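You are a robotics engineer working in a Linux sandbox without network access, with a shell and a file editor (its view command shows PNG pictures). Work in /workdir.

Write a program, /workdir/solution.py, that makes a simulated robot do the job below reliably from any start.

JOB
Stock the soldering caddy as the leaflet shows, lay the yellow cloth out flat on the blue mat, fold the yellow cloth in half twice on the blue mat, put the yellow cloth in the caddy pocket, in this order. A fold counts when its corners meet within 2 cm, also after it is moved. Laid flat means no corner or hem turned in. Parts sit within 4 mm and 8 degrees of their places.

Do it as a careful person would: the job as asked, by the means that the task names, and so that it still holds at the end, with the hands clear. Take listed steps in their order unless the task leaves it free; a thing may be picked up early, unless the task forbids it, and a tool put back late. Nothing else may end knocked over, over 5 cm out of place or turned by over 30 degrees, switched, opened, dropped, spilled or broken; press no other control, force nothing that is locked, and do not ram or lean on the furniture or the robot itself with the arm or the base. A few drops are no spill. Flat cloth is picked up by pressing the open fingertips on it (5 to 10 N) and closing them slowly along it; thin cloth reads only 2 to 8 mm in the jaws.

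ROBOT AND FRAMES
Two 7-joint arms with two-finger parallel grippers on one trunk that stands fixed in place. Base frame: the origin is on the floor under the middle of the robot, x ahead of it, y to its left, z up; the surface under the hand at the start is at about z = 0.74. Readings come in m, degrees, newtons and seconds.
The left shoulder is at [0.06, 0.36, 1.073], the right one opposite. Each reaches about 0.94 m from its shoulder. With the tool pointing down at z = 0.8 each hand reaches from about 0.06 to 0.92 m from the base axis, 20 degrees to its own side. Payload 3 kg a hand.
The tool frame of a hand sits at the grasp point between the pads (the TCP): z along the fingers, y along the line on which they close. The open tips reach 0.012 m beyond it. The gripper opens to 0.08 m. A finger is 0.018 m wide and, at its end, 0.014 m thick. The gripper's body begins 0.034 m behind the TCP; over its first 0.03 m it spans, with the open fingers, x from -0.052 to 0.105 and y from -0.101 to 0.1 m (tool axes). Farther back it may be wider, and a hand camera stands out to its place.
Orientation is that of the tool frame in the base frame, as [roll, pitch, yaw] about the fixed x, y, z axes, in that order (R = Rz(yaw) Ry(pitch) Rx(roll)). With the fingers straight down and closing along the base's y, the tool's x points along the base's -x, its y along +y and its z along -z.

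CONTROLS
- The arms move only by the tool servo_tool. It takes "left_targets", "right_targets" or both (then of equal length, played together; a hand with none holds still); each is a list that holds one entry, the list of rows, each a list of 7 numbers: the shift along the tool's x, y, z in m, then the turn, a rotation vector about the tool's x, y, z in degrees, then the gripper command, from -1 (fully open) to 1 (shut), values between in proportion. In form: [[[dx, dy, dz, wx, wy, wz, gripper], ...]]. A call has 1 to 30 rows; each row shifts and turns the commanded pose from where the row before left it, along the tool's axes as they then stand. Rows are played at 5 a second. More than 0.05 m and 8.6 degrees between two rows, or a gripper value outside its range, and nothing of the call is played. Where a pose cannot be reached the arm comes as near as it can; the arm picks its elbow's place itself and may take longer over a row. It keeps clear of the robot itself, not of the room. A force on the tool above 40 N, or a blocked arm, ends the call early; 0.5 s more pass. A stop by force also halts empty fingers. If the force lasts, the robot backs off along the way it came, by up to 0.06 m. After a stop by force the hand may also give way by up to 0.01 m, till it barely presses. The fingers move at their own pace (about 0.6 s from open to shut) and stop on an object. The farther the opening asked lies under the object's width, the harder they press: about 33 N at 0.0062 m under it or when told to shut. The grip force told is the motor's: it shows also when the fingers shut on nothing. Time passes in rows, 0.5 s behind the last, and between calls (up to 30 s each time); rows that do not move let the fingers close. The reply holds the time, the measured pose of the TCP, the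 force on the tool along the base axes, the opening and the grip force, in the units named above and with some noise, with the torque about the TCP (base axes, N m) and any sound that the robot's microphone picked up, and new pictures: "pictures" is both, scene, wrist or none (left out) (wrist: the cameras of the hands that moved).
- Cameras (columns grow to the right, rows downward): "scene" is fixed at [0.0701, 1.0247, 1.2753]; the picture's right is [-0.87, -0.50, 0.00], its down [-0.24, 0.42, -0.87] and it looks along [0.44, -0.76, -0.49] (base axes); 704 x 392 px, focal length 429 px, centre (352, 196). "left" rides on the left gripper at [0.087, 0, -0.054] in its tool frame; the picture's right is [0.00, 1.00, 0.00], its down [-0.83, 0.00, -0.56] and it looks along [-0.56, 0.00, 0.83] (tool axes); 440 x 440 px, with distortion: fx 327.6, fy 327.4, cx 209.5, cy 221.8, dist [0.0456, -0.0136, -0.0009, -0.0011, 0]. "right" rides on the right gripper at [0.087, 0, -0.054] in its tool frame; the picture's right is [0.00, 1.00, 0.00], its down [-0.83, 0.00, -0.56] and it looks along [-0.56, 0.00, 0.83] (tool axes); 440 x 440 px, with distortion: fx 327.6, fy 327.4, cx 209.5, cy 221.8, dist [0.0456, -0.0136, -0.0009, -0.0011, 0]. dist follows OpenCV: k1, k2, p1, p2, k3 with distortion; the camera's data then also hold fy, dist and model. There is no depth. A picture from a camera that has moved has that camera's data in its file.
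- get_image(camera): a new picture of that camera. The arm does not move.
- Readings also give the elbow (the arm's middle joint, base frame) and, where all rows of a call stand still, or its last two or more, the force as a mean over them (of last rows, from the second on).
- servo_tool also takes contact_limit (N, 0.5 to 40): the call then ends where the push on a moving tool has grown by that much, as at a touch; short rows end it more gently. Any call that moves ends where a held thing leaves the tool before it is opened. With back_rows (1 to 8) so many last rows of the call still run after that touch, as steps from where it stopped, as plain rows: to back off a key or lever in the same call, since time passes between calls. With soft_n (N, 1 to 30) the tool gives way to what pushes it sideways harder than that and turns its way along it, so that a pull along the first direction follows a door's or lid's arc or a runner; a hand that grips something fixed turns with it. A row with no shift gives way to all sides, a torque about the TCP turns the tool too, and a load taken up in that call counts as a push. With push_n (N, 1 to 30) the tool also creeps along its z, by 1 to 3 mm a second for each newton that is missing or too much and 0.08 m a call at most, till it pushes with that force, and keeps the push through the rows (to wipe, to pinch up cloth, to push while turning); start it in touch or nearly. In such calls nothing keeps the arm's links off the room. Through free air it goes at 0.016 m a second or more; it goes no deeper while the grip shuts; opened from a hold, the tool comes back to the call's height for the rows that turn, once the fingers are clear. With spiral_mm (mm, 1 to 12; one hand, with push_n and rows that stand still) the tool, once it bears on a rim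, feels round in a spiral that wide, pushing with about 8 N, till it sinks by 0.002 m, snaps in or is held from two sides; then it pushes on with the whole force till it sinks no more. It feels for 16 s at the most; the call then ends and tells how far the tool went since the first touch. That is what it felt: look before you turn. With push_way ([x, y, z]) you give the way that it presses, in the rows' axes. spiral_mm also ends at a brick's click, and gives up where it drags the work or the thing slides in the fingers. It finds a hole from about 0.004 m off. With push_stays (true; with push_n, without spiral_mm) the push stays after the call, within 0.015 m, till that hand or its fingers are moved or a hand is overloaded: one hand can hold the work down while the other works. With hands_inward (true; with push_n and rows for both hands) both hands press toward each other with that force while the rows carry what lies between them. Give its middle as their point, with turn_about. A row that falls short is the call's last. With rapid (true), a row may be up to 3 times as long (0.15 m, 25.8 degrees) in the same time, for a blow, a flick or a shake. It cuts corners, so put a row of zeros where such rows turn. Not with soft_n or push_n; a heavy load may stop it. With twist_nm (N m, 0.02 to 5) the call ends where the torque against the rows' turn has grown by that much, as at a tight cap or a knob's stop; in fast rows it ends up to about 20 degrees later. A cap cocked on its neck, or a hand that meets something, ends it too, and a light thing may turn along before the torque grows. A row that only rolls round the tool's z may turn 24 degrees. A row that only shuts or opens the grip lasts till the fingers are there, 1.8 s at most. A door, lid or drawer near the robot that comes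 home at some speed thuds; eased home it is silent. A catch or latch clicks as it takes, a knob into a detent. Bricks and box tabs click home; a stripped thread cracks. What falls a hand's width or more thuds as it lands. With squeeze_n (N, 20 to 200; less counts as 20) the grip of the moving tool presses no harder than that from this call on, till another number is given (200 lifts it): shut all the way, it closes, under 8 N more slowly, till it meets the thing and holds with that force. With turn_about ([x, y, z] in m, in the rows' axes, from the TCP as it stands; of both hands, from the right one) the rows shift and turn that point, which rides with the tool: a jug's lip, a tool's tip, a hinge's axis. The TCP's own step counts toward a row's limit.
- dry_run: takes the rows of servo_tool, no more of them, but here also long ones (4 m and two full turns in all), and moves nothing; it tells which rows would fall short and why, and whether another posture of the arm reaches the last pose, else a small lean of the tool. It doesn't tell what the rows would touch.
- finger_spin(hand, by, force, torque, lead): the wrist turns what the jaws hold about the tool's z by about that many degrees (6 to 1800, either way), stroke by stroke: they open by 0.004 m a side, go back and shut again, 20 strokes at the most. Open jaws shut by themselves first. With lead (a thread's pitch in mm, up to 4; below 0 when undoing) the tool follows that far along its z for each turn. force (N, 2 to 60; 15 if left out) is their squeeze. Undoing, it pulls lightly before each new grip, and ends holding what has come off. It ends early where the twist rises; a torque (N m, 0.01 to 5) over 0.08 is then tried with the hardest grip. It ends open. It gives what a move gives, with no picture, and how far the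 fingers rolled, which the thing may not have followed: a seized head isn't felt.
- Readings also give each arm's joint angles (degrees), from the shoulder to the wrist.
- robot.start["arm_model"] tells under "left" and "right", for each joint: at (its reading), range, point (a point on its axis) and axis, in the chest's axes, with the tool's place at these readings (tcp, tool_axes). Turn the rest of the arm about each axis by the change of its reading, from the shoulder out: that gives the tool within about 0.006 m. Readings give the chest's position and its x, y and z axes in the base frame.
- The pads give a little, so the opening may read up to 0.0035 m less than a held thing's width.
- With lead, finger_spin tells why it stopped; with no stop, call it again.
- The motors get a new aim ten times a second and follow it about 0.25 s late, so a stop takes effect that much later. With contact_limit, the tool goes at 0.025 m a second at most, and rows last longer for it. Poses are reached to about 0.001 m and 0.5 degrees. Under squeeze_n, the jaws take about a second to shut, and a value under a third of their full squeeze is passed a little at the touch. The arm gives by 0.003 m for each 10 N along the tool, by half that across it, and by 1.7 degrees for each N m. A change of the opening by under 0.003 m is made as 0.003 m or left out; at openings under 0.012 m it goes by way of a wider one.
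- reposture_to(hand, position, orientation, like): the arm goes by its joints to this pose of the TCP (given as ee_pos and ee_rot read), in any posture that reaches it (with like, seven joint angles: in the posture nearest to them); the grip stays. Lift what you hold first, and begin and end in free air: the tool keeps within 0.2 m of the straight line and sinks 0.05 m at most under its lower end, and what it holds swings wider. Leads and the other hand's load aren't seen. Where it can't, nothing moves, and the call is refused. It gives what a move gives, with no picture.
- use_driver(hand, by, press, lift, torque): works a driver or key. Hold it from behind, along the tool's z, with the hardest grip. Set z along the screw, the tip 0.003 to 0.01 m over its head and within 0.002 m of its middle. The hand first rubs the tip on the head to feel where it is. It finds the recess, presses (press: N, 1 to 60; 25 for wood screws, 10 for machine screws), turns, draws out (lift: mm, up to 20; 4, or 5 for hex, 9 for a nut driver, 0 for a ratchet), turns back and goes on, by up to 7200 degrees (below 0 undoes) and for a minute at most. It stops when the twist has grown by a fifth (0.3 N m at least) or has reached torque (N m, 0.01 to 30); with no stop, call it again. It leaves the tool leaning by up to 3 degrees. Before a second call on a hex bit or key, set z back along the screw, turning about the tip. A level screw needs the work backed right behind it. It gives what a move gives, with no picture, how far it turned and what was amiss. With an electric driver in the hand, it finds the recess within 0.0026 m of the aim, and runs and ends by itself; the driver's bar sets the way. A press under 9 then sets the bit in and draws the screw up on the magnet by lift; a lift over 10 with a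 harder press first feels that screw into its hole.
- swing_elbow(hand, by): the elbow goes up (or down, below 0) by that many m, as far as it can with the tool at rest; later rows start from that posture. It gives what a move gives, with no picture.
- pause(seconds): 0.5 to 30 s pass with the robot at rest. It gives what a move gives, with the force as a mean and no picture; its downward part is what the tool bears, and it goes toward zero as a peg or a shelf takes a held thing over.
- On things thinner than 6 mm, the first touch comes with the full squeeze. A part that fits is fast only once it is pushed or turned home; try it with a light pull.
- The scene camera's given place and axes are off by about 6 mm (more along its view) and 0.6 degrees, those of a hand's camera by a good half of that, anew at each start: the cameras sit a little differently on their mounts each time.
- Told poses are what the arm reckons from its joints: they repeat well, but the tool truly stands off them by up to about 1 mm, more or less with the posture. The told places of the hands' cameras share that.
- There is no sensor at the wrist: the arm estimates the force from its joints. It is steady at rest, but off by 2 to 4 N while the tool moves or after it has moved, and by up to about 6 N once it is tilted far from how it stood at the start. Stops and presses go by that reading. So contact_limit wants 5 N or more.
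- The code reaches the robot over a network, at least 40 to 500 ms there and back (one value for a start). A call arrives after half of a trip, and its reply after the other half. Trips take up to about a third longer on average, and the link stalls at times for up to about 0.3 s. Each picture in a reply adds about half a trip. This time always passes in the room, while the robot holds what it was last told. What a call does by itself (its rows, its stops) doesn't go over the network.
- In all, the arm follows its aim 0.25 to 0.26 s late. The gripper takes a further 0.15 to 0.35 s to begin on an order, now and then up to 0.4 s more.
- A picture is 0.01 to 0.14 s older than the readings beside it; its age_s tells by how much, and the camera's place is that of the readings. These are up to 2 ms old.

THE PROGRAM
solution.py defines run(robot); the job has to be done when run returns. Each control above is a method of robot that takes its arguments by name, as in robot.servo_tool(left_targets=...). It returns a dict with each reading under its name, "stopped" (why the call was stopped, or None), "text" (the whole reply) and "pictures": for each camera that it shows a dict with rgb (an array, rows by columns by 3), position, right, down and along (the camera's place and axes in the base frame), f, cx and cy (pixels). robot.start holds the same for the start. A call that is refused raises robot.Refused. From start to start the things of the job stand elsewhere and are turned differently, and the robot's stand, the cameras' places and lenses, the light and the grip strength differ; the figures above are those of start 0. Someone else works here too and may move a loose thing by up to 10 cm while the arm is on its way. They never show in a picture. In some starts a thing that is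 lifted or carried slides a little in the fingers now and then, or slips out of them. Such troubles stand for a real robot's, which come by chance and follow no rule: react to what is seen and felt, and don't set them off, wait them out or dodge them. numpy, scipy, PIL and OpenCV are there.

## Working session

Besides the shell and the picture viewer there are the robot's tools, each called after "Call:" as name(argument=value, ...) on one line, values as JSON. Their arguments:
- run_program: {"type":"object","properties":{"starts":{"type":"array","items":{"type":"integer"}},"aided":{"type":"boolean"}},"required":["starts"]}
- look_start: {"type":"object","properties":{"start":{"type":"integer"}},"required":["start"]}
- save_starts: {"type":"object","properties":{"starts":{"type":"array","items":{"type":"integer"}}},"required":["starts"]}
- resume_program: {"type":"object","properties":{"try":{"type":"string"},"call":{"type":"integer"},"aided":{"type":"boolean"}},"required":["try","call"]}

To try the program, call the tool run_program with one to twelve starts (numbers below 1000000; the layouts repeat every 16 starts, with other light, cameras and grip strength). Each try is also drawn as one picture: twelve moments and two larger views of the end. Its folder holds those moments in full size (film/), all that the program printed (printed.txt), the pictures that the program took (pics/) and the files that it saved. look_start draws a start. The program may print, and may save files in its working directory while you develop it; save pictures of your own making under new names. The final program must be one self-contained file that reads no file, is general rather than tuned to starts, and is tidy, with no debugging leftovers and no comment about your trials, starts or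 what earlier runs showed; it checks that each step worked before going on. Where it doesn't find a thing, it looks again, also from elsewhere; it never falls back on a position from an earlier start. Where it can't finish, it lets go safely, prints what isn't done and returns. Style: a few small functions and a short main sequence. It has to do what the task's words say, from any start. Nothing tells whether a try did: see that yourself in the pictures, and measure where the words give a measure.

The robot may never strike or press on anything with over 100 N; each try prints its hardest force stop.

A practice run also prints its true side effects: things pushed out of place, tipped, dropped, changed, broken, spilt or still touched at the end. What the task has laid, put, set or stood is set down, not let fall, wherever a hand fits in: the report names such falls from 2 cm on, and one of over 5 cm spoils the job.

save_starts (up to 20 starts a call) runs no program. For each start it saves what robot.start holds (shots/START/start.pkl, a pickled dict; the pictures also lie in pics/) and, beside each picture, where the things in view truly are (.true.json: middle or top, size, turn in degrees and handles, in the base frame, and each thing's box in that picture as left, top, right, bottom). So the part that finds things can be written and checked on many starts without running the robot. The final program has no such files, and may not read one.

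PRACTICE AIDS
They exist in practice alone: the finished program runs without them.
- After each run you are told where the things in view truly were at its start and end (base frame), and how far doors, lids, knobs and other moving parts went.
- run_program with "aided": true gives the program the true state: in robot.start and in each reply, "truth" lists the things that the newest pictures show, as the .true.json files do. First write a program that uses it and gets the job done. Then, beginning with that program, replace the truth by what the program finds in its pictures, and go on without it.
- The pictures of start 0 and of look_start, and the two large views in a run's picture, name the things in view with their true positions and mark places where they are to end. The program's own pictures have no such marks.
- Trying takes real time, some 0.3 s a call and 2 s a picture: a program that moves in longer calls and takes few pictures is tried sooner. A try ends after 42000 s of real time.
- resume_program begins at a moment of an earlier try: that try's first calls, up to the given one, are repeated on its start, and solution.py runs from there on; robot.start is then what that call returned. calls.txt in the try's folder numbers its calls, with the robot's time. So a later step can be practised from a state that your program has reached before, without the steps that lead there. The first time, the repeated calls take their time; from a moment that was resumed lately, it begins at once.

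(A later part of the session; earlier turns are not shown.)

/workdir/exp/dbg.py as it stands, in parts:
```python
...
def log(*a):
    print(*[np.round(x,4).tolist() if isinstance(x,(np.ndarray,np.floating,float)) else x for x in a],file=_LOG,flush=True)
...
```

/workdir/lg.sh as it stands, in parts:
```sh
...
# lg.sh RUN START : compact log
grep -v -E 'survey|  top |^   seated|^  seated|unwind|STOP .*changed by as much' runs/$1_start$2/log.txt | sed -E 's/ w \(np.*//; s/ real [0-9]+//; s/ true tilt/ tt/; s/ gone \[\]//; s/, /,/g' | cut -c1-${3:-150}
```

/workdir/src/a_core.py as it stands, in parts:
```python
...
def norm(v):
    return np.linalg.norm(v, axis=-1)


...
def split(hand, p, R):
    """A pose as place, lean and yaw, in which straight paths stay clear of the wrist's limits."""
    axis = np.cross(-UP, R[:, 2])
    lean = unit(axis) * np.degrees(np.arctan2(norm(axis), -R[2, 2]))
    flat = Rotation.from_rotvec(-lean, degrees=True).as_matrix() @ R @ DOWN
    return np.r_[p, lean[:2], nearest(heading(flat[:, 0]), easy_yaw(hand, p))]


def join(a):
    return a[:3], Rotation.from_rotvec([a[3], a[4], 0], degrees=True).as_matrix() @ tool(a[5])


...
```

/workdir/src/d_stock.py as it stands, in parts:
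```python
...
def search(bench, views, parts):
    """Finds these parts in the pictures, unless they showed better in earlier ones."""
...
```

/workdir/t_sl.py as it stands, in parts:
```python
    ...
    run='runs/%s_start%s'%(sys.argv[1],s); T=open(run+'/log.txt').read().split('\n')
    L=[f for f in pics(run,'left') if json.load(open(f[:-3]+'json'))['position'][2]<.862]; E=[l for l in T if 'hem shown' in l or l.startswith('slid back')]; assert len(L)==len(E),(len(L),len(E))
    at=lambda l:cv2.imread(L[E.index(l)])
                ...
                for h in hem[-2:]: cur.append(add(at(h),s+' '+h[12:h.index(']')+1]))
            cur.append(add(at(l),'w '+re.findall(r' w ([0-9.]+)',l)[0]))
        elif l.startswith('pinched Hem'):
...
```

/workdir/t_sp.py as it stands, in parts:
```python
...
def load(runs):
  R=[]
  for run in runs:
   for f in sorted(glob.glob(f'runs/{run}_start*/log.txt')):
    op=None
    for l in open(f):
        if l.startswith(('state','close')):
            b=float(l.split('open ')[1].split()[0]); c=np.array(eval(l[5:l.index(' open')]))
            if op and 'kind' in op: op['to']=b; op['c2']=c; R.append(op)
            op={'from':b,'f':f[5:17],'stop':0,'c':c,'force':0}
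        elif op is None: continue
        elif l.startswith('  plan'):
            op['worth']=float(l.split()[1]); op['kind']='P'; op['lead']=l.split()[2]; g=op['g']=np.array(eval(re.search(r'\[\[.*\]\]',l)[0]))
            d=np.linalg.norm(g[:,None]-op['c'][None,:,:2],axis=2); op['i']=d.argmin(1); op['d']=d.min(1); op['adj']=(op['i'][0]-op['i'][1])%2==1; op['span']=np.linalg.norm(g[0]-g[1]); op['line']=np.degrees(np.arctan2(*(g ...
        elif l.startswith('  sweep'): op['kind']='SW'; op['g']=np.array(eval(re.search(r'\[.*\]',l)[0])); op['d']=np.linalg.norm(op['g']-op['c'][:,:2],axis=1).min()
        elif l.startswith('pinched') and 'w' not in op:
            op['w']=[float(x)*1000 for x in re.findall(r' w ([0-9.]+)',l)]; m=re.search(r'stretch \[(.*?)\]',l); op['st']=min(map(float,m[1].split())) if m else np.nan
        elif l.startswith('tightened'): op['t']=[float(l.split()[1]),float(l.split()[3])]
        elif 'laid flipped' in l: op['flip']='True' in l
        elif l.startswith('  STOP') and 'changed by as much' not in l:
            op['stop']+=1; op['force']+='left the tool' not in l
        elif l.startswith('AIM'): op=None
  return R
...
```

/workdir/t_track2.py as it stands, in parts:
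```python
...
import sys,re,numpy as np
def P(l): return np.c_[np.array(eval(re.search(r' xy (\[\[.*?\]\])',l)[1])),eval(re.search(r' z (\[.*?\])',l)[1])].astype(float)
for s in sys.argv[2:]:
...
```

```bash
cd /workdir && cat t_track2.py; cat > t_f2.py <<'E'
# fold 2: left widths vs result. t_f2.py RUNS
import sys,re,glob,numpy as np
for run in sys.argv[1:]:
  for f in sorted(glob.glob(f'runs/{run}_start*/log.txt')):
    once=None; ws=[]
    for l in open(f):
        if l.startswith('ONCE'): once=l; ws=[]
        elif once and l.startswith(('slid back','shut inside')): ws.append(re.findall(r' w ([0-9.]+)',l)[0])
        elif once and l.startswith('pinched'): ws.append('['+'/'.join(re.findall(r' w ([0-9.]+)',l))+']')
        elif once and l.startswith('TWICE'):
            g=lambda l:eval(re.search(r'gaps (\[.*?\])',l)[1]); xy=np.array(eval(re.search(r'xy (\[\[.*?\]\])',l)[1])); z=np.array(eval(re.search(r' z (\[.*?\])',l)[1]))
            o=np.argsort(-z); d=xy[o]-xy[o].mean(0)
            print(f[5:17],'once',g(once)[:2],' '.join(ws).replace('0.00',''),'->',g(l)[-1],'x',d[:,0].round().astype(int),'y',d[:,1].round().astype(int),'z',z[o]); once=None
E
python3 t_f2.py 044 048 049 050
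```

```text
# layers through fold 2 and the pocket, relative to the inner layers. t_track2.py RUN starts
import sys,re,numpy as np
def P(l): return np.c_[np.array(eval(re.search(r' xy (\[\[.*?\]\])',l)[1])),eval(re.search(r' z (\[.*?\])',l)[1])].astype(float)
for s in sys.argv[2:]:
    L=open('runs/%s_start%s/log.txt'%(sys.argv[1],s)).read().split('\n'); flat=None; on=False
    for l in L:
        if l.startswith('close'):
            c=np.array(eval(l[6:l.index(' open')]))
            if float(l.split('open ')[1].split()[0])>.85: flat=(c-[0,0,.74])*1000; on=False
        if l.startswith('ONCE'):
            q=flat-flat.mean(0); o=[int(np.argmax(q[:,:2]@d)) for d in ((-1,.8),(.8,1),(1,-.8),(-.8,-1))]; on=True; print(s,flat[o,2].round().astype(int))
        elif on and l.startswith(('hanging','draped','pull gaps','comb','regrip gaps','TWICE','POCKET','stack gaps','down','carried')):
            c=P(l)[o]; h=0
            if not l.startswith(('POCKET','down','carried','comb')): h=np.radians(float([k for k in L if k.startswith('  place')][-1].split('] ')[1].split()[0]))
            A=np.array([[np.cos(h),-np.sin(h)],[np.sin(h),np.cos(h)]]); q=np.c_[(c[:,:2]-c[1:3,:2].mean(0))@A,c[:,2]-(c[1:3,2].mean() if l.startswith(('hang','carr','pull')) else 0)].round().astype(int)
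            print('   %-8s'%l.split()[0],*[k+str(q[:,i].tolist()).replace(', ',',').ljust(18) for i,k in enumerate('uvz')])
044_start720 once [4, 14] [36/23] -> 20 x [ 0  4  0 -4] y [-3  5  7 -8] z [18  2  1  1]
044_start721 once [7, 10] [51/2] -> 39 x [ 10 -20   0   8] y [  7 -18   5   7] z [15 11  8  7]
044_start721 once [3, 18] [59/2] -> 43 x [-6 -6 10  2] y [ 16  20 -18 -18] z [4 4 1 1]
044_start724 once [11, 28] [44/2] -> 28 x [ 12  -4   2 -11] y [-6 10  0 -4] z [16  8  3  1]
044_start726 once [6, 12] [45/22] -> 27 x [ 6  0 -8  2] y [ -3   4  12 -13] z [15 11  1  1]
044_start728 once [13, 16] [48/57] -> 22 x [-2 -3 -2  7] y [10  1 -6 -5] z [14  9  1  1]
044_start729 once [13, 18] [62/21] -> 39 x [-2  2 -6  6] y [ 15  12 -21  -5] z [17  4  3  1]
044_start731 once [10, 17] [45/22] -> 24 x [10 -4 -1 -6] y [-6 -4 11  0] z [18 12  8  1]
044_start732 once [8, 12] [49/21] -> 22 x [ 6  4 -8 -2] y [  0   6   7 -14] z [8 3 2 1]
044_start733 once [6, 6] [4/22] -> 20 x [ 4  2  2 -8] y [-6 10  2 -6] z [12  5  4  1]
044_start733 once [12, 15] [58/22] -> 34 x [10  4 -8 -6] y [ -2   8 -12   6] z [29 18 17  1]
044_start734 once [3, 7] [34/25] -> 18 x [ 8  1 -3 -6] y [-5  9  4 -7] z [9 6 4 1]
044_start735 once [10, 21] [55/2] -> 40 x [-11   8   5  -1] y [-25   2   9  13] z [8 6 1 1]
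048_start736 once [10, 13] 55 [29/22] -> 19 x [ 5  0 -9  4] y [ 0  7 -6 -1] z [14  4  3  2]
048_start737 once [18, 21] 7 [32/22] -> 36 x [ -1  15   5 -20] y [-6  2  8 -4] z [14  9  4  1]
048_start737 once [4, 18] 61 [27/2] -> 42 x [ -3  12  14 -23] y [ -3  10   5 -13] z [16  8  1  1]
048_start737 once [4, 7] 65 [38/22] -> 15 x [ 4  0 -6  2] y [-3  7 -6  2] z [11  6  1  1]
048_start739 once [6, 7] 65 [34/23] -> 19 x [ 4  6 -2 -8] y [ 4 -4  7 -7] z [10  8  2  1]
048_start741 once [5, 8] 53 [3/2] -> 39 x [ 2 -5 11 -8] y [ 12  18 -18 -14] z [2 2 1 1]
048_start741 once [8, 12] 6 [27/3] -> 28 x [ 4 -3 -4  3] y [  3   0 -15  12] z [26 18 10  8]
048_start743 once [7, 14] 58 [46/49] -> 19 x [ 2  2  2 -6] y [-4  6  0 -2] z [16 16  9  1]
048_start744 once [4, 4] 58 [32/22] -> 13 x [ 0  2 -6  5] y [ 1  4 -5  1] z [6 2 1 1]
048_start746 once [9, 11] 36 [32/4] -> 21 x [ 4  0 -2 -4] y [ 1  9 -4 -7] z [17 14  1  1]
048_start747 once [6, 10] 59 [37/22] -> 19 x [ 5  1 -2 -5] y [ -3   8   4 -10] z [12  4  3  1]
048_start749 once [16, 22] 34 [3/22] -> 32 x [  3   8   5 -17] y [ -7   8  11 -12] z [8 5 4 1]
048_start749 once [16, 18] 6 [34/5] -> 38 x [  4 -10   4   2] y [ 14 -19  -2   7] z [16  2  1  1]
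048_start749 once [6, 14] 67 [38/2] -> 25 x [ 3  6 -2 -7] y [-3  2  3 -1] z [24 20  3  1]
048_start750 once [2, 5] 65 [27/31] -> 23 x [ 0  4 -2 -2] y [  6  -4 -10   7] z [17 10  1  1]
048_start751 once [3, 6] 54 [34/65] -> 31 x [ 4  5 -3 -7] y [ 15  11 -13 -12] z [12 10  2  1]
048_start751 once [5, 7] 65 [34/48] -> 16 x [ 6  4 -7 -2] y [-2 -2  2  2] z [10  8  1  1]
048_start751 once [5, 14] 58 [37/2] -> 19 x [ 2  1 -1 -3] y [ 0  8  0 -8] z [18  2  2  1]
049_start753 once [2, 8] 59 [32/58] -> 30 x [-5 -4  8  1] y [ 11  15 -12 -13] z [4 3 3 1]
049_start753 once [3, 7] 74 [74/23] -> 47 x [-5  6  1 -3] y [  6 -33  14  12] z [16  1  1  1]
049_start756 once [4, 4] 55 [41/24] -> 15 x [ 5  4 -3 -7] y [ 0 -1  3 -1] z [10  4  3  1]
049_start758 once [12, 16] 62 [31/44] -> 20 x [ 0  2  2 -6] y [-1  6 -3 -1] z [20  7  6  1]
049_start758 once [4, 7] 57 [57/39] -> 39 x [ 12 -15 -15  17] y [ 11  13 -17  -8] z [1 1 1 1]
049_start759 once [4, 10] 59 [32/24] -> 17 x [ 4 -2  0 -4] y [-1 10 -2 -7] z [14  4  2  1]
049_start760 once [7, 9] 59 [33/2] -> 15 x [ 4  2  0 -6] y [-3  5  2 -5] z [10  8  7  1]
049_start761 once [3, 4] 56 [42/35] -> 15 x [ 4  6 -8 -2] y [-2 -4  0  6] z [8 7 1 1]
049_start762 once [11, 13] 57 [32/22] -> 20 x [ 0  4  1 -6] y [-8  7  2 -1] z [19  7  6  1]
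049_start763 once [10, 18] 57 [3/46] -> 27 x [  0   5   9 -13] y [-1  2  4 -5] z [29 13 12  6]
050_start764 once [6, 7] 33 [33/5] -> 26 x [  8   7 -11  -3] y [-1 -1 -4  5] z [18 16  1  1]
050_start764 once [11, 12] 26 33 [33/5] -> 42 x [  9 -26   5  13] y [  2 -12   6   4] z [10  1  1  1]
050_start765 once [6, 14] 63 72 38 [38/21] -> 68 x [-31   1  19  10] y [-26  26  20 -21] z [8 3 1 1]
050_start765 once [3, 19] 61 36 [36/22] -> 22 x [  0   2  10 -12] y [-3  9  0 -5] z [10  4  1  1]
050_start766 once [6, 7] 35 [35/21] -> 19 x [  2   4 -12   4] y [ 3  6 -4 -4] z [9 4 2 1]
050_start766 once [9, 13] 32 [32/21] -> 27 x [  7   3 -10   1] y [-3 10  2 -8] z [21  8  1  1]
050_start766 once [9, 22] 0.0 21 21 63 [63/38] -> 115 x [  4  29 -16 -16] y [-64 -26  48  42] z [11  9  3  1]
050_start768 once [5, 10] 33 [33/22] -> 16 x [ 2  0  4 -6] y [-2  6  4 -8] z [8 3 3 2]
050_start770 once [4, 5] 18 69 43 [43/24] -> 35 x [  8   7   1 -16] y [ 12  -4   5 -12] z [23 23 21 13]
050_start770 once [3, 5] 27 66 66 [66/21] -> 22 x [ 3  5 -6 -2] y [  4   2 -12   6] z [14 13  1  1]
050_start771 once [5, 8] 31 [31/47] -> 16 x [ 2  2 -1 -4] y [ 2  4 -2 -4] z [14  5  2  1]
050_start771 once [5, 11] 66 62 35 [35/27] -> 57 x [-31   9  14   9] y [-24   4  10   8] z [10  9  6  1]
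050_start771 once [11, 19] 35 [35/59] -> 29 x [ 4  2  4 -9] y [-8  7 -7  8] z [22 11  7  1]
050_start772 once [6, 13] 57 35 [35/21] -> 18 x [ 4 -1 -3  1] y [ 0  2 -8  5] z [15  2  1  1]
050_start772 once [9, 13] 32 [32/23] -> 22 x [ 2  2  4 -8] y [ 4  1 -1 -5] z [18 14  2  1]
050_start772 once [5, 6] 37 [37/21] -> 18 x [ 2  2 -1 -4] y [ 6 -9  5 -3] z [15  7  4  1]
```

```bash
cd /workdir && cat > t_f3.py <<'E'
# corner motion from ONCE to first 'slid', strip axes. t_f3.py RUNS
import sys,re,glob,numpy as np
def P(l): return np.c_[np.array(eval(re.search(r' xy (\[\[.*?\]\])',l)[1])),eval(re.search(r' z (\[.*?\])',l)[1])].astype(float)
for run in sys.argv[1:]:
  for f in sorted(glob.glob(f'runs/{run}_start*/log.txt')):
    once=None; sh=[]
    for l in open(f):
        if l.startswith('ONCE'): once=P(l); sh=[]
        elif 'hem shown' in l: sh.append(re.search(r'\[.*\]',l)[0].replace(' ','').replace('.0',''))
        elif l.startswith('slid back'): w=re.findall(r' w ([0-9.]+)',l)[0]
        elif once is not None and l.startswith('slid gaps'):
            c=P(l); u=np.linalg.svd(once[:,:2]-once[:,:2].mean(0))[2][0]; u*=np.sign(u[0]); A=np.c_[u,[-u[1],u[0]]]
            q=(once[:,:2]-once[:,:2].mean(0))@A; o=np.lexsort((once[:,2],q[:,0]>0)); d=((c-once)[:,:2]@A)[o]
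            print(f[14:17],w[3:],'lo/up near, lo/up far: u0',(abs(q[o,0])-147).round().astype(int),'v0',q[o,1].round().astype(int),'du',d[:,0].round().astype(int),'dv',d[:,1].round().astype(int),''.join(sh)); once=None
E
python3 t_f3.py 050
```

```text
764 033 lo/up near, lo/up far: u0 [ 3 -3 -3  3] v0 [-1  1  0  0] du [ 18  19  -9 -16] dv [6 3 3 4] [0.5,0.5][9.5,9.5][13.5,13.5]
764 026 lo/up near, lo/up far: u0 [-5  5 -3  3] v0 [-1  1  0  0] du [ 13  17  -9 -15] dv [ 4  8  1 -1] [-1,-0.5][10,10.5][12.5,12.5]
765 063 lo/up near, lo/up far: u0 [ 3 -6 -2 -1] v0 [ 4 -4 -1  1] du [ 12  13 -15 -18] dv [ 1 -5  2  2] [-2.5,-2.5][4.5,6.5][12,13.5]
765 061 lo/up near, lo/up far: u0 [ 4 -6  0 -2] v0 [ 2 -2  0  0] du [ 14  15 -12 -15] dv [4 2 5 2] [-0.5,-0.5][10,10][11.5,11.5]
766 035 lo/up near, lo/up far: u0 [ 3 -3  0  0] v0 [0 0 0 0] du [ 14  17 -16 -17] dv [ 2 -3  5  2] [-1.5,-1.5][7.5,8][12.5,12.5]
766 032 lo/up near, lo/up far: u0 [-6 -2 -5 -3] v0 [-4  4  0  0] du [ 16  15 -12 -16] dv [ 0 -2  4 -2] [-1.5,-1.5][8.5,8.5][13,13]
766  lo/up near, lo/up far: u0 [ -3  -9 -16   4] v0 [ 0  0 -3  3] du [ 5  4 -1 -7] dv [-1 -6 -3 -5] [-2.5,-2][7.5,8][12.5,13]
767 018 lo/up near, lo/up far: u0 [ 6 -9 -6  3] v0 [ 1 -1  1 -1] du [ 19  13 -10 -12] dv [ 8  2  2 -1] [-3.5,-3][-1,-0.5][10,10][11.5,12]
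768 033 lo/up near, lo/up far: u0 [ 3 -5  1 -3] v0 [-1  1  1 -1] du [ 15  16 -14 -14] dv [ 5 -5  3 -1] [-1,-1][9.5,9][12,11.5]
769 02 lo/up near, lo/up far: u0 [-5  5 -4  4] v0 [ 2 -2  2 -2] du [  9  11 -17 -18] dv [-3 -5  1  9] [-2,-3][6.5,6][12,12.5]
770 018 lo/up near, lo/up far: u0 [-1 -2  1 -3] v0 [ 2 -2  0  0] du [ 16  15 -15 -11] dv [-3 -2  2 -8] [-1.5,-1.5][5,8][11.5,14.5]
770 027 lo/up near, lo/up far: u0 [2 1 0 3] v0 [ 0  0 -1  1] du [ 17  15 -12 -13] dv [ 4 -2  3  0] [-0,0.5][10.5,11][12,13]
771 031 lo/up near, lo/up far: u0 [-2  2 -1  1] v0 [ 0  0 -1  1] du [ 11  12 -16 -17] dv [ 0 -3  6  3] [-1,-1][8.5,8.5][13.5,13.5]
771 066 lo/up near, lo/up far: u0 [ 1 -1  1 -2] v0 [ 2 -2 -1  1] du [ 10  12 -15 -14] dv [ 3  0  5 -2] [0.5,-0][10,9][14.5,13]
771 035 lo/up near, lo/up far: u0 [ 2 -1  0  1] v0 [ 3 -3 -1  1] du [ 15  16 -13 -15] dv [4 1 3 0] [-0,0.5][10.5,10.5][12,12]
772 057 lo/up near, lo/up far: u0 [ 3 -2  2 -1] v0 [-2  2 -2  2] du [ 15  11 -15 -14] dv [ 0  3  3 -3] [-2,-1.5][8.5,8.5][11.5,12.5]
772 032 lo/up near, lo/up far: u0 [ 3 -3 -4  4] v0 [ 1 -1 -1  1] du [ 17  17 -10 -15] dv [6 2 3 1] [1,0.5][11,11]
772 037 lo/up near, lo/up far: u0 [-1 -2  1 -4] v0 [ 0  0  2 -2] du [ 16  16 -12 -14] dv [ 4 -1  4 -5] [-0,-0][9.5,10][12.5,12.5]
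```

```bash
cd /workdir && cat > t_f4.py <<'E'
# spine grips: widths vs gaps before/after. t_f4.py RUNS
import sys,re,glob,numpy as np
g=lambda l:eval(re.search(r'gaps (\[.*?\])',l)[1])[-1]
for run in sys.argv[1:]:
  for f in sorted(glob.glob(f'runs/{run}_start*/log.txt')):
    out=''
    for l in open(f):
        if l.startswith('ONCE') and out: print(f[5:17],out); out=''
        elif l.startswith(('TWICE','RELAID')): out+=' T%d(top %s)'%(g(l),l.split('top ')[1].split()[0])
        elif l.startswith('lip grip 4'): out+=' ['+'/'.join('%d'%(float(x)*1e4) for x in re.findall(r' w ([0-9.]+)',l))+']'
        elif l.startswith(('stack gaps','carried','down')): out+=' %s%d'%(l[0],g(l))
        elif l.startswith('POCKET'): out+=' P%d'%g(l)
        elif l.startswith('RESULT'): out+=' '+l.split()[1]
    if out: print(f[5:17],out)
E
python3 t_f4.py 049 050 | grep '\['
```

```text
Traceback (most recent call last):
  File "/workdir/t_f4.py", line 9, in <module>
    elif l.startswith(('TWICE','RELAID')): out+=' T%d(top %s)'%(g(l),l.split('top ')[1].split()[0])
                                                                ~^^^
  File "/workdir/t_f4.py", line 3, in <lambda>
    g=lambda l:eval(re.search(r'gaps (\[.*?\])',l)[1])[-1]
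                    ~~~~~~~~~~~~~~~~~~~~~~~~~~~~~~^^^
TypeError: 'NoneType' object is not subscriptable
```

```bash
cd /workdir && sed -i "s/l.startswith(('TWICE','RELAID'))/l.startswith(('TWICE gaps','RELAID gaps'))/" t_f4.py && python3 t_f4.py 049 050 | grep '\['
```

```text
049_start753  T47(top 37) [0/25] T47(top 40) [20/25] s54 T85(top 39)
049_start756  T15(top 21) [38/23] s13 T8(top 15) [36/28] s12 T22(top 20) [55/26] s22 T21(top 19) [31/23] s35 T42(top 23) [47/28] s48 c82 d49 P48
049_start758  T20(top 20) [36/28] s23 T24(top 19) [34/31] s23 T25(top 18) [34/26] s29 T22(top 21) [60/28] s24 T21(top 21) [65/31] s21 c38 d18 P18
049_start758  T39(top 34) [18/21] s52 c130 d112 P117
049_start759  T17(top 28) [66/35] s16 T17(top 18) [59/32] s17 T17(top 18) [53/28] s18 T19(top 19) [59/32] s17 T19(top 19) [63/28] s18 c26 d18 P17
049_start760  T15(top 21) [36/26] s15 T11(top 19) [59/30] s15 T11(top 18) [59/33] s14 T11(top 15) [40/30] s14 T15(top 15) [40/33] s12 c18 d14 P14
049_start761  T15(top 19) [59/126] s19 T11(top 15) [53/0] T11(top 14) [49/0] T11(top 15) [46/0] T11(top 18) [46/0] T11(top 19)
049_start762  T20(top 20) [35/30] s19 T17(top 18) [51/49] s19 T22(top 23) [46/30] s24 T20(top 21) [35/27] s19 T22(top 24) [57/30] s23 c43 d16 P16
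049_start763  T27(top 31) [38/30] s31 T30(top 29) [23/38] s29 T68(top 29)
050_start764  T26(top 23) [59/26] s26 c33 d22 P22 True
050_start764  T42(top 27) [30/26] s40 c25 d40 P40 True
050_start765  T22(top 23) [37/28] s23 c23 d17 P17 True
050_start766  T19(top 29) [38/32] s21 c28 d21 P21 True
050_start766  T27(top 26) [35/28] s26 c37 d25 P26 True
050_start768  T16(top 23) [37/32] s16 c20 d15 P16 True
050_start770  T35(top 26) [37/25] s35 c22 d22 P22 True
050_start770  T22(top 23) [40/32] s23 c40 d17 P18 True
050_start771  T16(top 25) [35/82] s18 c36 d25 P24 True
050_start771  T57(top 28) [27/27] s54 c30 d21 P22 True
050_start771  T29(top 22) [35/16] s29 c37 d19 P17 True
050_start772  T18(top 22) [60/37] s23 c28 d25 P25 True
050_start772  T22(top 24) [57/30] s21 c51 d31 P30 True
050_start772  T18(top 20) [62/41] s21 c32 d17 P18 True
```

```bash
cd /workdir && python3 t_track2.py 050 764 765 766 768 770 771 772 | grep -E "^7|TWICE|POCKET|carried" ; python3 t_track2.py 049 758 759 760 762 | grep -E "^7|POCKET|carried"
```

```text
764 [11  1  1  3]
   TWICE    u[4,3,-3,-14]       v[-6,-5,5,1]        z[18,16,1,1]       
   carried  u[16,12,-12,-16]    v[-1,-3,3,0]        z[4,0,0,4]         
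   POCKET   u[2,2,-2,-10]       v[-5,-4,4,3]        z[33,31,17,16]     
764 [16  9  1  1]
764 [ 3  7 10  1]
   TWICE    u[-2,3,-3,-39]      v[-3,-2,2,3]        z[10,1,1,1]        
   carried  u[11,3,-3,-5]       v[4,-3,3,2]         z[12,-2,2,21]      
   POCKET   u[-5,2,-2,-36]      v[4,-4,4,8]         z[24,15,16,16]     
765 [7 1 2 3]
   TWICE    u[-4,11,-11,-51]    v[30,18,-18,-8]     z[3,1,1,8]         
765 [ 1 11  6 12]
   TWICE    u[-9,2,-2,-20]      v[-5,-5,5,-3]       z[10,1,4,1]        
   carried  u[8,0,0,-14]        v[-6,-5,5,-10]      z[12,0,0,10]       
   POCKET   u[-10,0,0,-12]      v[-1,-5,5,-6]       z[24,18,19,15]     
766 [5 3 1 2]
   TWICE    u[-1,2,-2,-17]      v[3,5,-5,1]         z[9,4,1,2]         
   carried  u[8,6,-6,-18]       v[4,-1,1,5]         z[11,0,0,14]       
   POCKET   u[-8,2,-2,-18]      v[6,0,0,6]          z[24,18,16,17]     
766 [ 7 11  1  9]
   TWICE    u[7,7,-7,-1]        v[-12,2,-2,-15]     z[21,8,1,1]        
   carried  u[26,10,-10,-10]    v[-6,4,-4,-6]       z[0,-6,6,-2]       
   POCKET   u[2,6,-6,-6]        v[-8,1,-1,1]        z[38,25,16,15]     
766 [ 1 14  1 18]
   TWICE    u[2,18,-18,0]       v[99,14,-14,94]     z[3,9,11,1]        
768 [ 1 20  7  1]
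   TWICE    u[-2,2,-2,-11]      v[-8,-2,2,-11]      z[8,3,3,2]         
   carried  u[16,-2,2,-4]       v[-6,-6,6,-3]       z[8,0,0,8]         
   POCKET   u[-5,1,-1,-14]      v[-6,-4,4,2]        z[24,16,18,15]     
770 [ 2  6 18  1]
   TWICE    u[-2,4,-4,-26]      v[-13,2,-2,-12]     z[23,23,21,13]     
   carried  u[8,0,0,-12]        v[-14,4,-4,-10]     z[4,-2,2,8]        
   POCKET   u[-5,1,-1,-16]      v[-15,2,-2,-4]      z[26,27,24,15]     
770 [8 1 1 8]
   TWICE    u[3,2,-2,-12]       v[-5,-2,2,-13]      z[13,14,1,1]       
   carried  u[22,16,-16,-16]    v[1,0,0,-1]         z[8,2,-2,1]        
   POCKET   u[-2,0,0,-8]        v[-2,-2,2,0]        z[31,30,16,15]     
771 [ 8  1  1 11]
   TWICE    u[2,3,-3,-6]        v[1,3,-3,-4]        z[14,5,2,1]        
   carried  u[16,14,-14,-16]    v[-12,-2,2,4]       z[4,1,-1,-2]       
   POCKET   u[0,0,0,-2]         v[-16,-4,4,4]       z[28,22,17,15]     
771 [ 6 14  5  8]
   TWICE    u[-4,3,-3,-51]      v[-4,0,0,-16]       z[9,6,1,10]        
   carried  u[12,4,-4,-16]      v[-2,-2,2,-6]       z[10,1,-1,18]      
   POCKET   u[-6,0,0,-21]       v[-2,-2,2,0]        z[27,21,17,15]     
771 [10 10  8 14]
   TWICE    u[-2,-1,1,-9]       v[-8,-7,7,12]       z[22,7,11,1]       
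   carried  u[22,2,-2,-14]      v[-8,-3,3,-10]      z[7,1,-1,1]        
   POCKET   u[-5,0,0,-9]        v[-4,-3,3,-8]       z[31,20,18,15]     
772 [ 5 13  1  4]
   TWICE    u[1,2,-2,-10]       v[-5,1,-1,-7]       z[15,1,2,1]        
   carried  u[14,0,0,-8]        v[-9,-8,8,4]        z[7,1,-1,-1]       
   POCKET   u[-2,1,-1,-3]       v[-8,-8,8,5]        z[36,17,17,15]     
772 [6 1 3 9]
   TWICE    u[2,0,0,-12]        v[4,1,-1,3]         z[18,14,2,1]       
   carried  u[27,8,-8,-19]      v[-14,-5,5,5]       z[14,1,-1,2]       
   POCKET   u[-4,0,0,-22]       v[-5,-5,5,11]       z[28,28,19,15]     
772 [1 6 1 6]
   TWICE    u[-8,1,-1,-9]       v[-12,-1,1,-4]      z[7,15,4,1]        
   carried  u[2,14,-14,-18]     v[-9,2,-2,-4]       z[11,2,-2,-1]      
   POCKET   u[-10,0,0,-6]       v[-9,3,-3,-6]       z[21,29,18,15]     
758 [ 9  9  6 10]
   carried  u[22,2,-2,-14]      v[-6,0,0,-4]        z[12,0,0,4]        
   POCKET   u[-6,0,0,-10]       v[-2,0,0,-2]        z[33,21,20,15]     
758 [2 1 9 7]
   carried  u[-44,8,-8,-28]     v[76,8,-8,-24]      z[92,0,0,10]       
   POCKET   u[-90,5,-5,-30]     v[69,9,-9,-27]      z[23,1,1,1]        
759 [9 4 1 9]
   carried  u[14,6,-6,-10]      v[-4,2,-2,-2]       z[5,2,-2,0]        
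   POCKET   u[-2,0,0,-4]        v[-5,1,-1,-2]       z[32,23,17,15]     
759 [7 5 1 9]
759 [7 5 1 9]
760 [ 1 15  8  1]
   carried  u[8,2,-2,-10]       v[-4,1,-1,0]        z[3,-1,1,1]        
   POCKET   u[-2,0,0,-6]        v[-4,0,0,3]         z[26,23,21,15]     
760 [ 7  1  5 16]
762 [9 5 9 9]
   carried  u[20,2,-2,-22]      v[-4,-1,1,-9]       z[15,0,0,8]        
   POCKET   u[-10,2,-2,-12]     v[-2,-2,2,0]        z[31,20,20,15]     
```

```bash
cd /workdir && for s in 764 765 766 767 768 769 770 771 772 773 774 775; do echo -n "$s: "; grep -E "^HEIGHTS|^lip grip 1|  gate|^AIM" runs/050_start$s/log.txt | sed -E 's/HEIGHTS [0-9]+ //; s/ t [0-9.]+$//; s/lip grip 1 t [0-9.]+ real [0-9]+//; s/\| ([lr]) \[[^]]*\] F \[[^]]*\] w 0.0*/\1/g; s/  gate 0.0([0-9]{2}).*/G\1;/; s/^AIM.*/FOLD\n    /; s/, /,/g; s/ true /=/' | tr '\n' ' '; echo; done | cut -c1-900
```

```text
764: [16,11,5,14]=[17,8,7,13]  l17 r56 [14,11,6,9]=[16,8,7,8] G20; [8,0,0,4]=[11,1,1,3] G07; FOLD      [20,9,2,0]=[22,9,1,1]  l17 [14,9,0,0]=[16,9,1,1] G12; FOLD      [14,15,8,0]=[16,16,10,1]  l17  l17 [4,7,9,0]=[3,7,10,1] G04; FOLD      
765: [14,0,0,10]=[1,1,2,5]  l17 [6,0,0,9]=[7,1,2,3] G15; FOLD      [2,12,6,14]=[2,13,7,7] G44; [10,12,9,12]=[2,14,6,1]  l21 r23 G22; [0,15,12,10]=[1,17,1,12]  l17 [0,9,5,10]=[1,11,6,12] G16; FOLD      [6,5,16,12]=[1,17,1,1]  r21  r25 [8,8,6,12]=[1,21,1,1] G15; 
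766: [5,8,0,4]=[5,3,1,2] G10; FOLD      [14,6,0,6]=[1,3,1,6]  l24 [14,6,0,9]=[1,3,1,11] G16; [10,9,6,2]=[16,11,1,9]  l18 [7,10,6,1]=[7,11,1,9] G15; FOLD      [2,9,0,20]=[1,14,1,25]  r18 [2,10,0,14]=[1,14,1,18] G12; FOLD      
767: [8,14,2,10]=[2,16,5,13] G07; FOLD      [0,13,2,0]=[1,1,5,1] G25; [14,10,2,5]=[1,1,5,1]  l29 [8,8,2,6]=[1,1,6,1] G18; 
768: [14,10,10,0]=[2,9,13,1]  l53 [9,10,10,1]=[1,9,13,1] G14; [5,26,5,0]=[1,28,8,1]  l19 [4,18,2,0]=[1,20,7,1] G06; FOLD      [5,9,14,6]=[4,1,11,7]  r16 [0,6,10,5]=[4,1,9,7] G21; [8,10,14,6]=[2,9,18,4] G26; 
769: [12,12,0,14]=[15,16,1,19]  l2 r2 [8,14,0,8]=[9,16,1,8] G07; [4,0,0,8]=[1,1,1,8] G10; FOLD      [5,6,1,7]=[7,2,3,6] G19; [17,0,8,8]=[18,1,2,7]  l14 [11,0,8,9]=[12,1,1,7] G17; [12,0,0,7]=[10,1,1,6]  l25 [18,0,0,7]=[16,1,1,6] G21; [12,0,8,6]=[13,1,1,6]  l17 [3,0,9,7]=[5,1,1,6] G18; FOLD      [2,15,10,12]=[3,1,11,1]  l25  r28 G24; [0,6,10,7]=[1,1,10,7] G27; 
770: [0,12,10,6]=[1,14,13,1] G16; [2,5,10,4]=[2,6,18,1] G11; FOLD      [12,4,2,4]=[22,1,1,19]  l19 [9,2,8,6]=[11,1,1,19] G08; [10,0,0,11]=[14,1,1,15]  l18 r18 [8,0,0,6]=[8,1,1,8] G05; FOLD      
771: [13,10,0,8]=[14,1,1,11]  l16 [6,0,0,8]=[8,1,1,11] G06; FOLD      [5,8,5,8]=[6,14,5,8] G05; FOLD      [14,8,16,10]=[16,10,22,15]  r2  l2 [8,8,7,12]=[10,10,8,14] G03; FOLD      
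772: [8,7,5,14]=[1,8,5,1]  r23 G31; [4,11,0,14]=[5,13,1,13]  r18 [2,12,0,4]=[5,13,1,4] G07; FOLD      [13,0,6,13]=[15,1,6,13]  l16 r9 [14,0,6,8]=[14,1,6,7] G04; [12,8,0,11]=[13,1,3,13]  l18 r18 [6,8,0,8]=[6,1,3,9] G08; FOLD      [10,8,0,12]=[7,7,1,13]  l18 r18 [8,8,0,6]=[1,6,1,6] G09; FOLD      
773: 
774: 
775: [11,0,0,11]=[1,1,1,1]  l21 r24 G22; 
```

```bash
cd /workdir && cat > t_g5.py <<'E'
# gate features vs truth. t_g5.py TAG RUNS
import sys,re,glob,numpy as np
R=[]
for run in sys.argv[2:]:
  for f in sorted(glob.glob(f'runs/{run}_start*/log.txt')):
    cur=None
    for l in open(f):
        if l.startswith(sys.argv[1]+' gaps'): cur=l
        elif l.startswith('state'): cur=None
        elif cur and l.startswith('  folded?'):
            xy=np.array(eval(re.search(r'xy (\[\[.*?\]\])',cur)[1])); g=eval(re.search(r'gaps (\[.*?\])',cur)[1]); d=np.sort([np.linalg.norm(xy[i]-xy[j]) for i in range(4) for j in range(i)])
            e,m=map(lambda s:np.array(eval(s)),re.findall(r'\[.*?\]',l)); k=1 if sys.argv[1]=='ONCE' else -1; a=float(l.split()[-1])
            R.append((g[k],'%s 3D %2d xy %2d  mis %4.1f ex %s miss %s area %.3f top %s'%(f[5:8]+f[14:17],g[k],d[k],max(e.max(),-e.min()/3,m.max()/3,(1-a)*40),e.round().astype(int),m.astype(int),a,cur.split('top ')[1].split()[0]))); cur=None
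for g,s in sorted(R): print(s)
E
python3 t_g5.py POCKET 048 049 050
```

```text
048747 3D 14 xy 13  mis  7.7 ex [8 5 2 2] miss [ 7  5  2 17] area 1.034 top 44
049760 3D 14 xy  8  mis  6.2 ex [6 3 6 4] miss [6 3 1 2] area 1.056 top 30
048737 3D 15 xy 11  mis  4.7 ex [4 4 5 3] miss [2 2 3 5] area 1.041 top 32
048751 3D 15 xy 11  mis 22.4 ex [ 7 14  6 22] miss [ 8  7  4 19] area 1.098 top 33
049762 3D 16 xy 13  mis  9.2 ex [9 5 6 5] miss [6 4 2 4] area 1.073 top 31
050768 3D 16 xy 16  mis  9.0 ex [7 9 4 5] miss [ 6  4  2 15] area 1.061 top 38
049759 3D 17 xy  6  mis  5.5 ex [5 6 5 4] miss [5 3 3 2] area 1.063 top 32
050765 3D 17 xy 16  mis  8.2 ex [7 8 3 4] miss [5 3 1 6] area 1.069 top 38
050771 3D 17 xy 14  mis  8.4 ex [5 6 8 5] miss [7 4 5 5] area 1.060 top 35
048746 3D 18 xy 11  mis 12.1 ex [11 12  8  8] miss [8 9 9 9] area 1.112 top 31
049758 3D 18 xy 10  mis  8.8 ex [9 4 6 4] miss [6 2 1 4] area 1.070 top 33
050770 3D 18 xy  9  mis  6.6 ex [6 6 7 5] miss [5 3 3 6] area 1.067 top 31
050772 3D 18 xy 15  mis  9.8 ex [ 6 10  4  6] miss [5 6 8 9] area 1.059 top 37
048743 3D 20 xy 18  mis  9.0 ex [9 6 4 2] miss [4 3 6 6] area 1.053 top 34
050766 3D 21 xy 20  mis 12.3 ex [12  5  4  0] miss [ 6  6  1 15] area 1.057 top 43
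048749 3D 22 xy 10  mis  4.1 ex [4 4 3 3] miss [6 4 1 5] area 1.038 top 35
048750 3D 22 xy 20  mis 13.8 ex [14  5  7  4] miss [11  4  6  7] area 1.080 top 48
050764 3D 22 xy 14  mis  5.7 ex [5 5 6 4] miss [3 6 3 3] area 1.059 top 34
050770 3D 22 xy 18  mis  8.5 ex [8 7 6 6] miss [5 1 2 7] area 1.078 top 34
050771 3D 22 xy 21  mis  7.4 ex [7 6 6 5] miss [5 4 3 5] area 1.070 top 38
048744 3D 23 xy 23  mis 16.4 ex [16 10  8  5] miss [8 7 5 4] area 1.115 top 31
048751 3D 23 xy 12  mis  5.7 ex [6 5 5 4] miss [5 5 3 4] area 1.059 top 34
050771 3D 24 xy 20  mis 10.9 ex [ 5 11  3  2] miss [6 5 9 8] area 1.050 top 38
048736 3D 25 xy 24  mis 18.0 ex [13 18  8  5] miss [10 15  9  5] area 1.122 top 35
050772 3D 25 xy 16  mis 13.6 ex [ 5 14  0  5] miss [ 6  8  4 16] area 1.043 top 41
050766 3D 26 xy 12  mis  7.8 ex [8 3 8 4] miss [7 5 2 5] area 1.064 top 38
050772 3D 30 xy 27  mis  8.8 ex [9 6 7 1] miss [6 6 2 7] area 1.061 top 37
048741 3D 35 xy 33  mis 11.9 ex [ 5 12  3  7] miss [13  6  3  9] area 1.070 top 44
048739 3D 37 xy 35  mis 11.2 ex [11  2  7  1] miss [6 4 6 9] area 1.051 top 45
050764 3D 40 xy 39  mis 11.6 ex [12  9  6  5] miss [10  7  4  6] area 1.088 top 42
049756 3D 48 xy 47  mis 12.9 ex [ 8 13  5  3] miss [ 6 10  5  2] area 1.070 top 35
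049758 3D 117 xy 115  mis 26.2 ex [-28  10 -23  26] miss [12 10 23 20] area 0.867 top 96
```

```bash
cd /workdir && python3 t_g5.py ONCE 049 050 | cut -c1-80 | head -50
```

```text
049756 3D  4 xy  3  mis  3.1 ex [ 2  3 -2  3] miss [5 4 2 1] area 1.008 top 10
049761 3D  4 xy  2  mis  3.3 ex [3 1 2 1] miss [4 1 1 0] area 1.008 top 13
050770 3D  5 xy  3  mis  3.4 ex [3 1 2 0] miss [1 3 1 1] area 1.005 top 15
050770 3D  5 xy  4  mis  3.3 ex [3 1 3 2] miss [7 4 1 0] area 1.010 top 13
050772 3D  6 xy  6  mis  3.3 ex [ 1  3 -2  3] miss [ 5 10  1  1] area 0.996 top 
049753 3D  7 xy  3  mis  2.6 ex [3 2 1 2] miss [6 5 1 1] area 1.010 top 12
049758 3D  7 xy  3  mis  2.7 ex [ 3  2  0 -1] miss [1 5 2 0] area 0.998 top 12
050764 3D  7 xy  6  mis  6.8 ex [ 7 -2  1  0] miss [5 4 2 2] area 0.992 top 18
050766 3D  7 xy  6  mis  2.1 ex [ 1  2  2 -1] miss [5 3 2 1] area 0.999 top 16
049753 3D  8 xy  3  mis  4.7 ex [5 2 4 0] miss [3 4 2 1] area 1.016 top 15
050771 3D  8 xy  3  mis  2.5 ex [2 2 1 0] miss [5 3 2 1] area 1.000 top 15
049760 3D  9 xy  5  mis  2.1 ex [ 0  2 -1  2] miss [2 4 1 2] area 0.995 top 17
049754 3D 10 xy  5  mis  5.4 ex [ 5 -1  5 -3] miss [3 3 1 1] area 1.005 top 18
049759 3D 10 xy  3  mis  3.7 ex [4 2 1 2] miss [4 3 1 1] area 1.010 top 14
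050768 3D 10 xy  9  mis  2.7 ex [3 2 2 1] miss [5 5 2 0] area 1.005 top 14
050769 3D 10 xy 10  mis  9.3 ex [-27  -4 -28  -4] miss [ 2  2 12  5] area 0.869 
049754 3D 11 xy  5  mis  5.3 ex [ 4 -1  5 -2] miss [3 2 1 0] area 1.001 top 17
049756 3D 11 xy  3  mis  3.8 ex [ 4  3 -2  2] miss [6 2 2 0] area 1.010 top 14
050769 3D 11 xy 10  mis  5.9 ex [ 6 -3  2  0] miss [ 3  6 10  4] area 0.989 top 
050771 3D 11 xy  4  mis  1.3 ex [ 1  1 -1  0] miss [4 3 1 0] area 0.989 top 16
049756 3D 12 xy  6  mis  8.8 ex [-25  -2 -26  -2] miss [3 1 2 4] area 0.897 top 
049759 3D 12 xy  5  mis  6.0 ex [6 5 0 1] miss [5 4 2 1] area 1.014 top 12
049759 3D 12 xy  7  mis  9.2 ex [-24   1 -28  -1] miss [3 3 2 3] area 0.897 top 
050764 3D 12 xy 10  mis  7.5 ex [ 8  2  5 -4] miss [5 1 2 7] area 1.000 top 21
049762 3D 13 xy  9  mis  1.5 ex [ 1  1 -2  2] miss [3 4 1 1] area 0.995 top 12
050766 3D 13 xy  9  mis  2.2 ex [2 2 1 1] miss [4 3 1 1] area 1.000 top 29
050772 3D 13 xy  6  mis  3.0 ex [ 2  3 -3  1] miss [6 2 1 3] area 0.999 top 14
050772 3D 13 xy  7  mis  4.2 ex [4 0 0 1] miss [5 2 2 2] area 0.995 top 17
050765 3D 14 xy 11  mis  1.3 ex [ 0  0 -1  0] miss [4 3 1 0] area 0.995 top 16
049754 3D 15 xy 14  mis  2.9 ex [3 1 3 0] miss [3 6 2 0] area 1.009 top 14
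049758 3D 16 xy  5  mis  3.3 ex [ 3  2  0 -2] miss [2 2 1 2] area 1.001 top 17
049754 3D 17 xy 14  mis  2.6 ex [2 0 3 0] miss [3 6 2 1] area 0.999 top 15
049763 3D 18 xy 12  mis  6.1 ex [ 6 -1  4  0] miss [4 2 1 1] area 1.009 top 19
050765 3D 19 xy 10  mis  2.3 ex [ 1  1 -3  0] miss [5 7 2 2] area 0.980 top 17
050771 3D 19 xy  7  mis  4.4 ex [4 2 2 0] miss [4 4 2 1] area 0.997 top 19
050767 3D 20 xy 14  mis  3.4 ex [ 3  3  0 -1] miss [4 6 3 1] area 0.999 top 19
050766 3D 22 xy 21  mis  5.6 ex [ 3  6 -2 -1] miss [3 7 1 2] area 0.990 top 18
050767 3D 22 xy 19  mis  8.5 ex [-22  -3 -26  -1] miss [1 6 3 2] area 0.896 top 
049760 3D 29 xy 28  mis 10.4 ex [10  2  4 -7] miss [14  3  2  5] area 1.001 top 
050769 3D 33 xy 32  mis 10.7 ex [ 8  2  2 11] miss [22  5  2  3] area 1.021 top 
050764 3D 37 xy 36  mis 10.9 ex [10  2  5 11] miss [9 2 1 3] area 1.040 top 15
```

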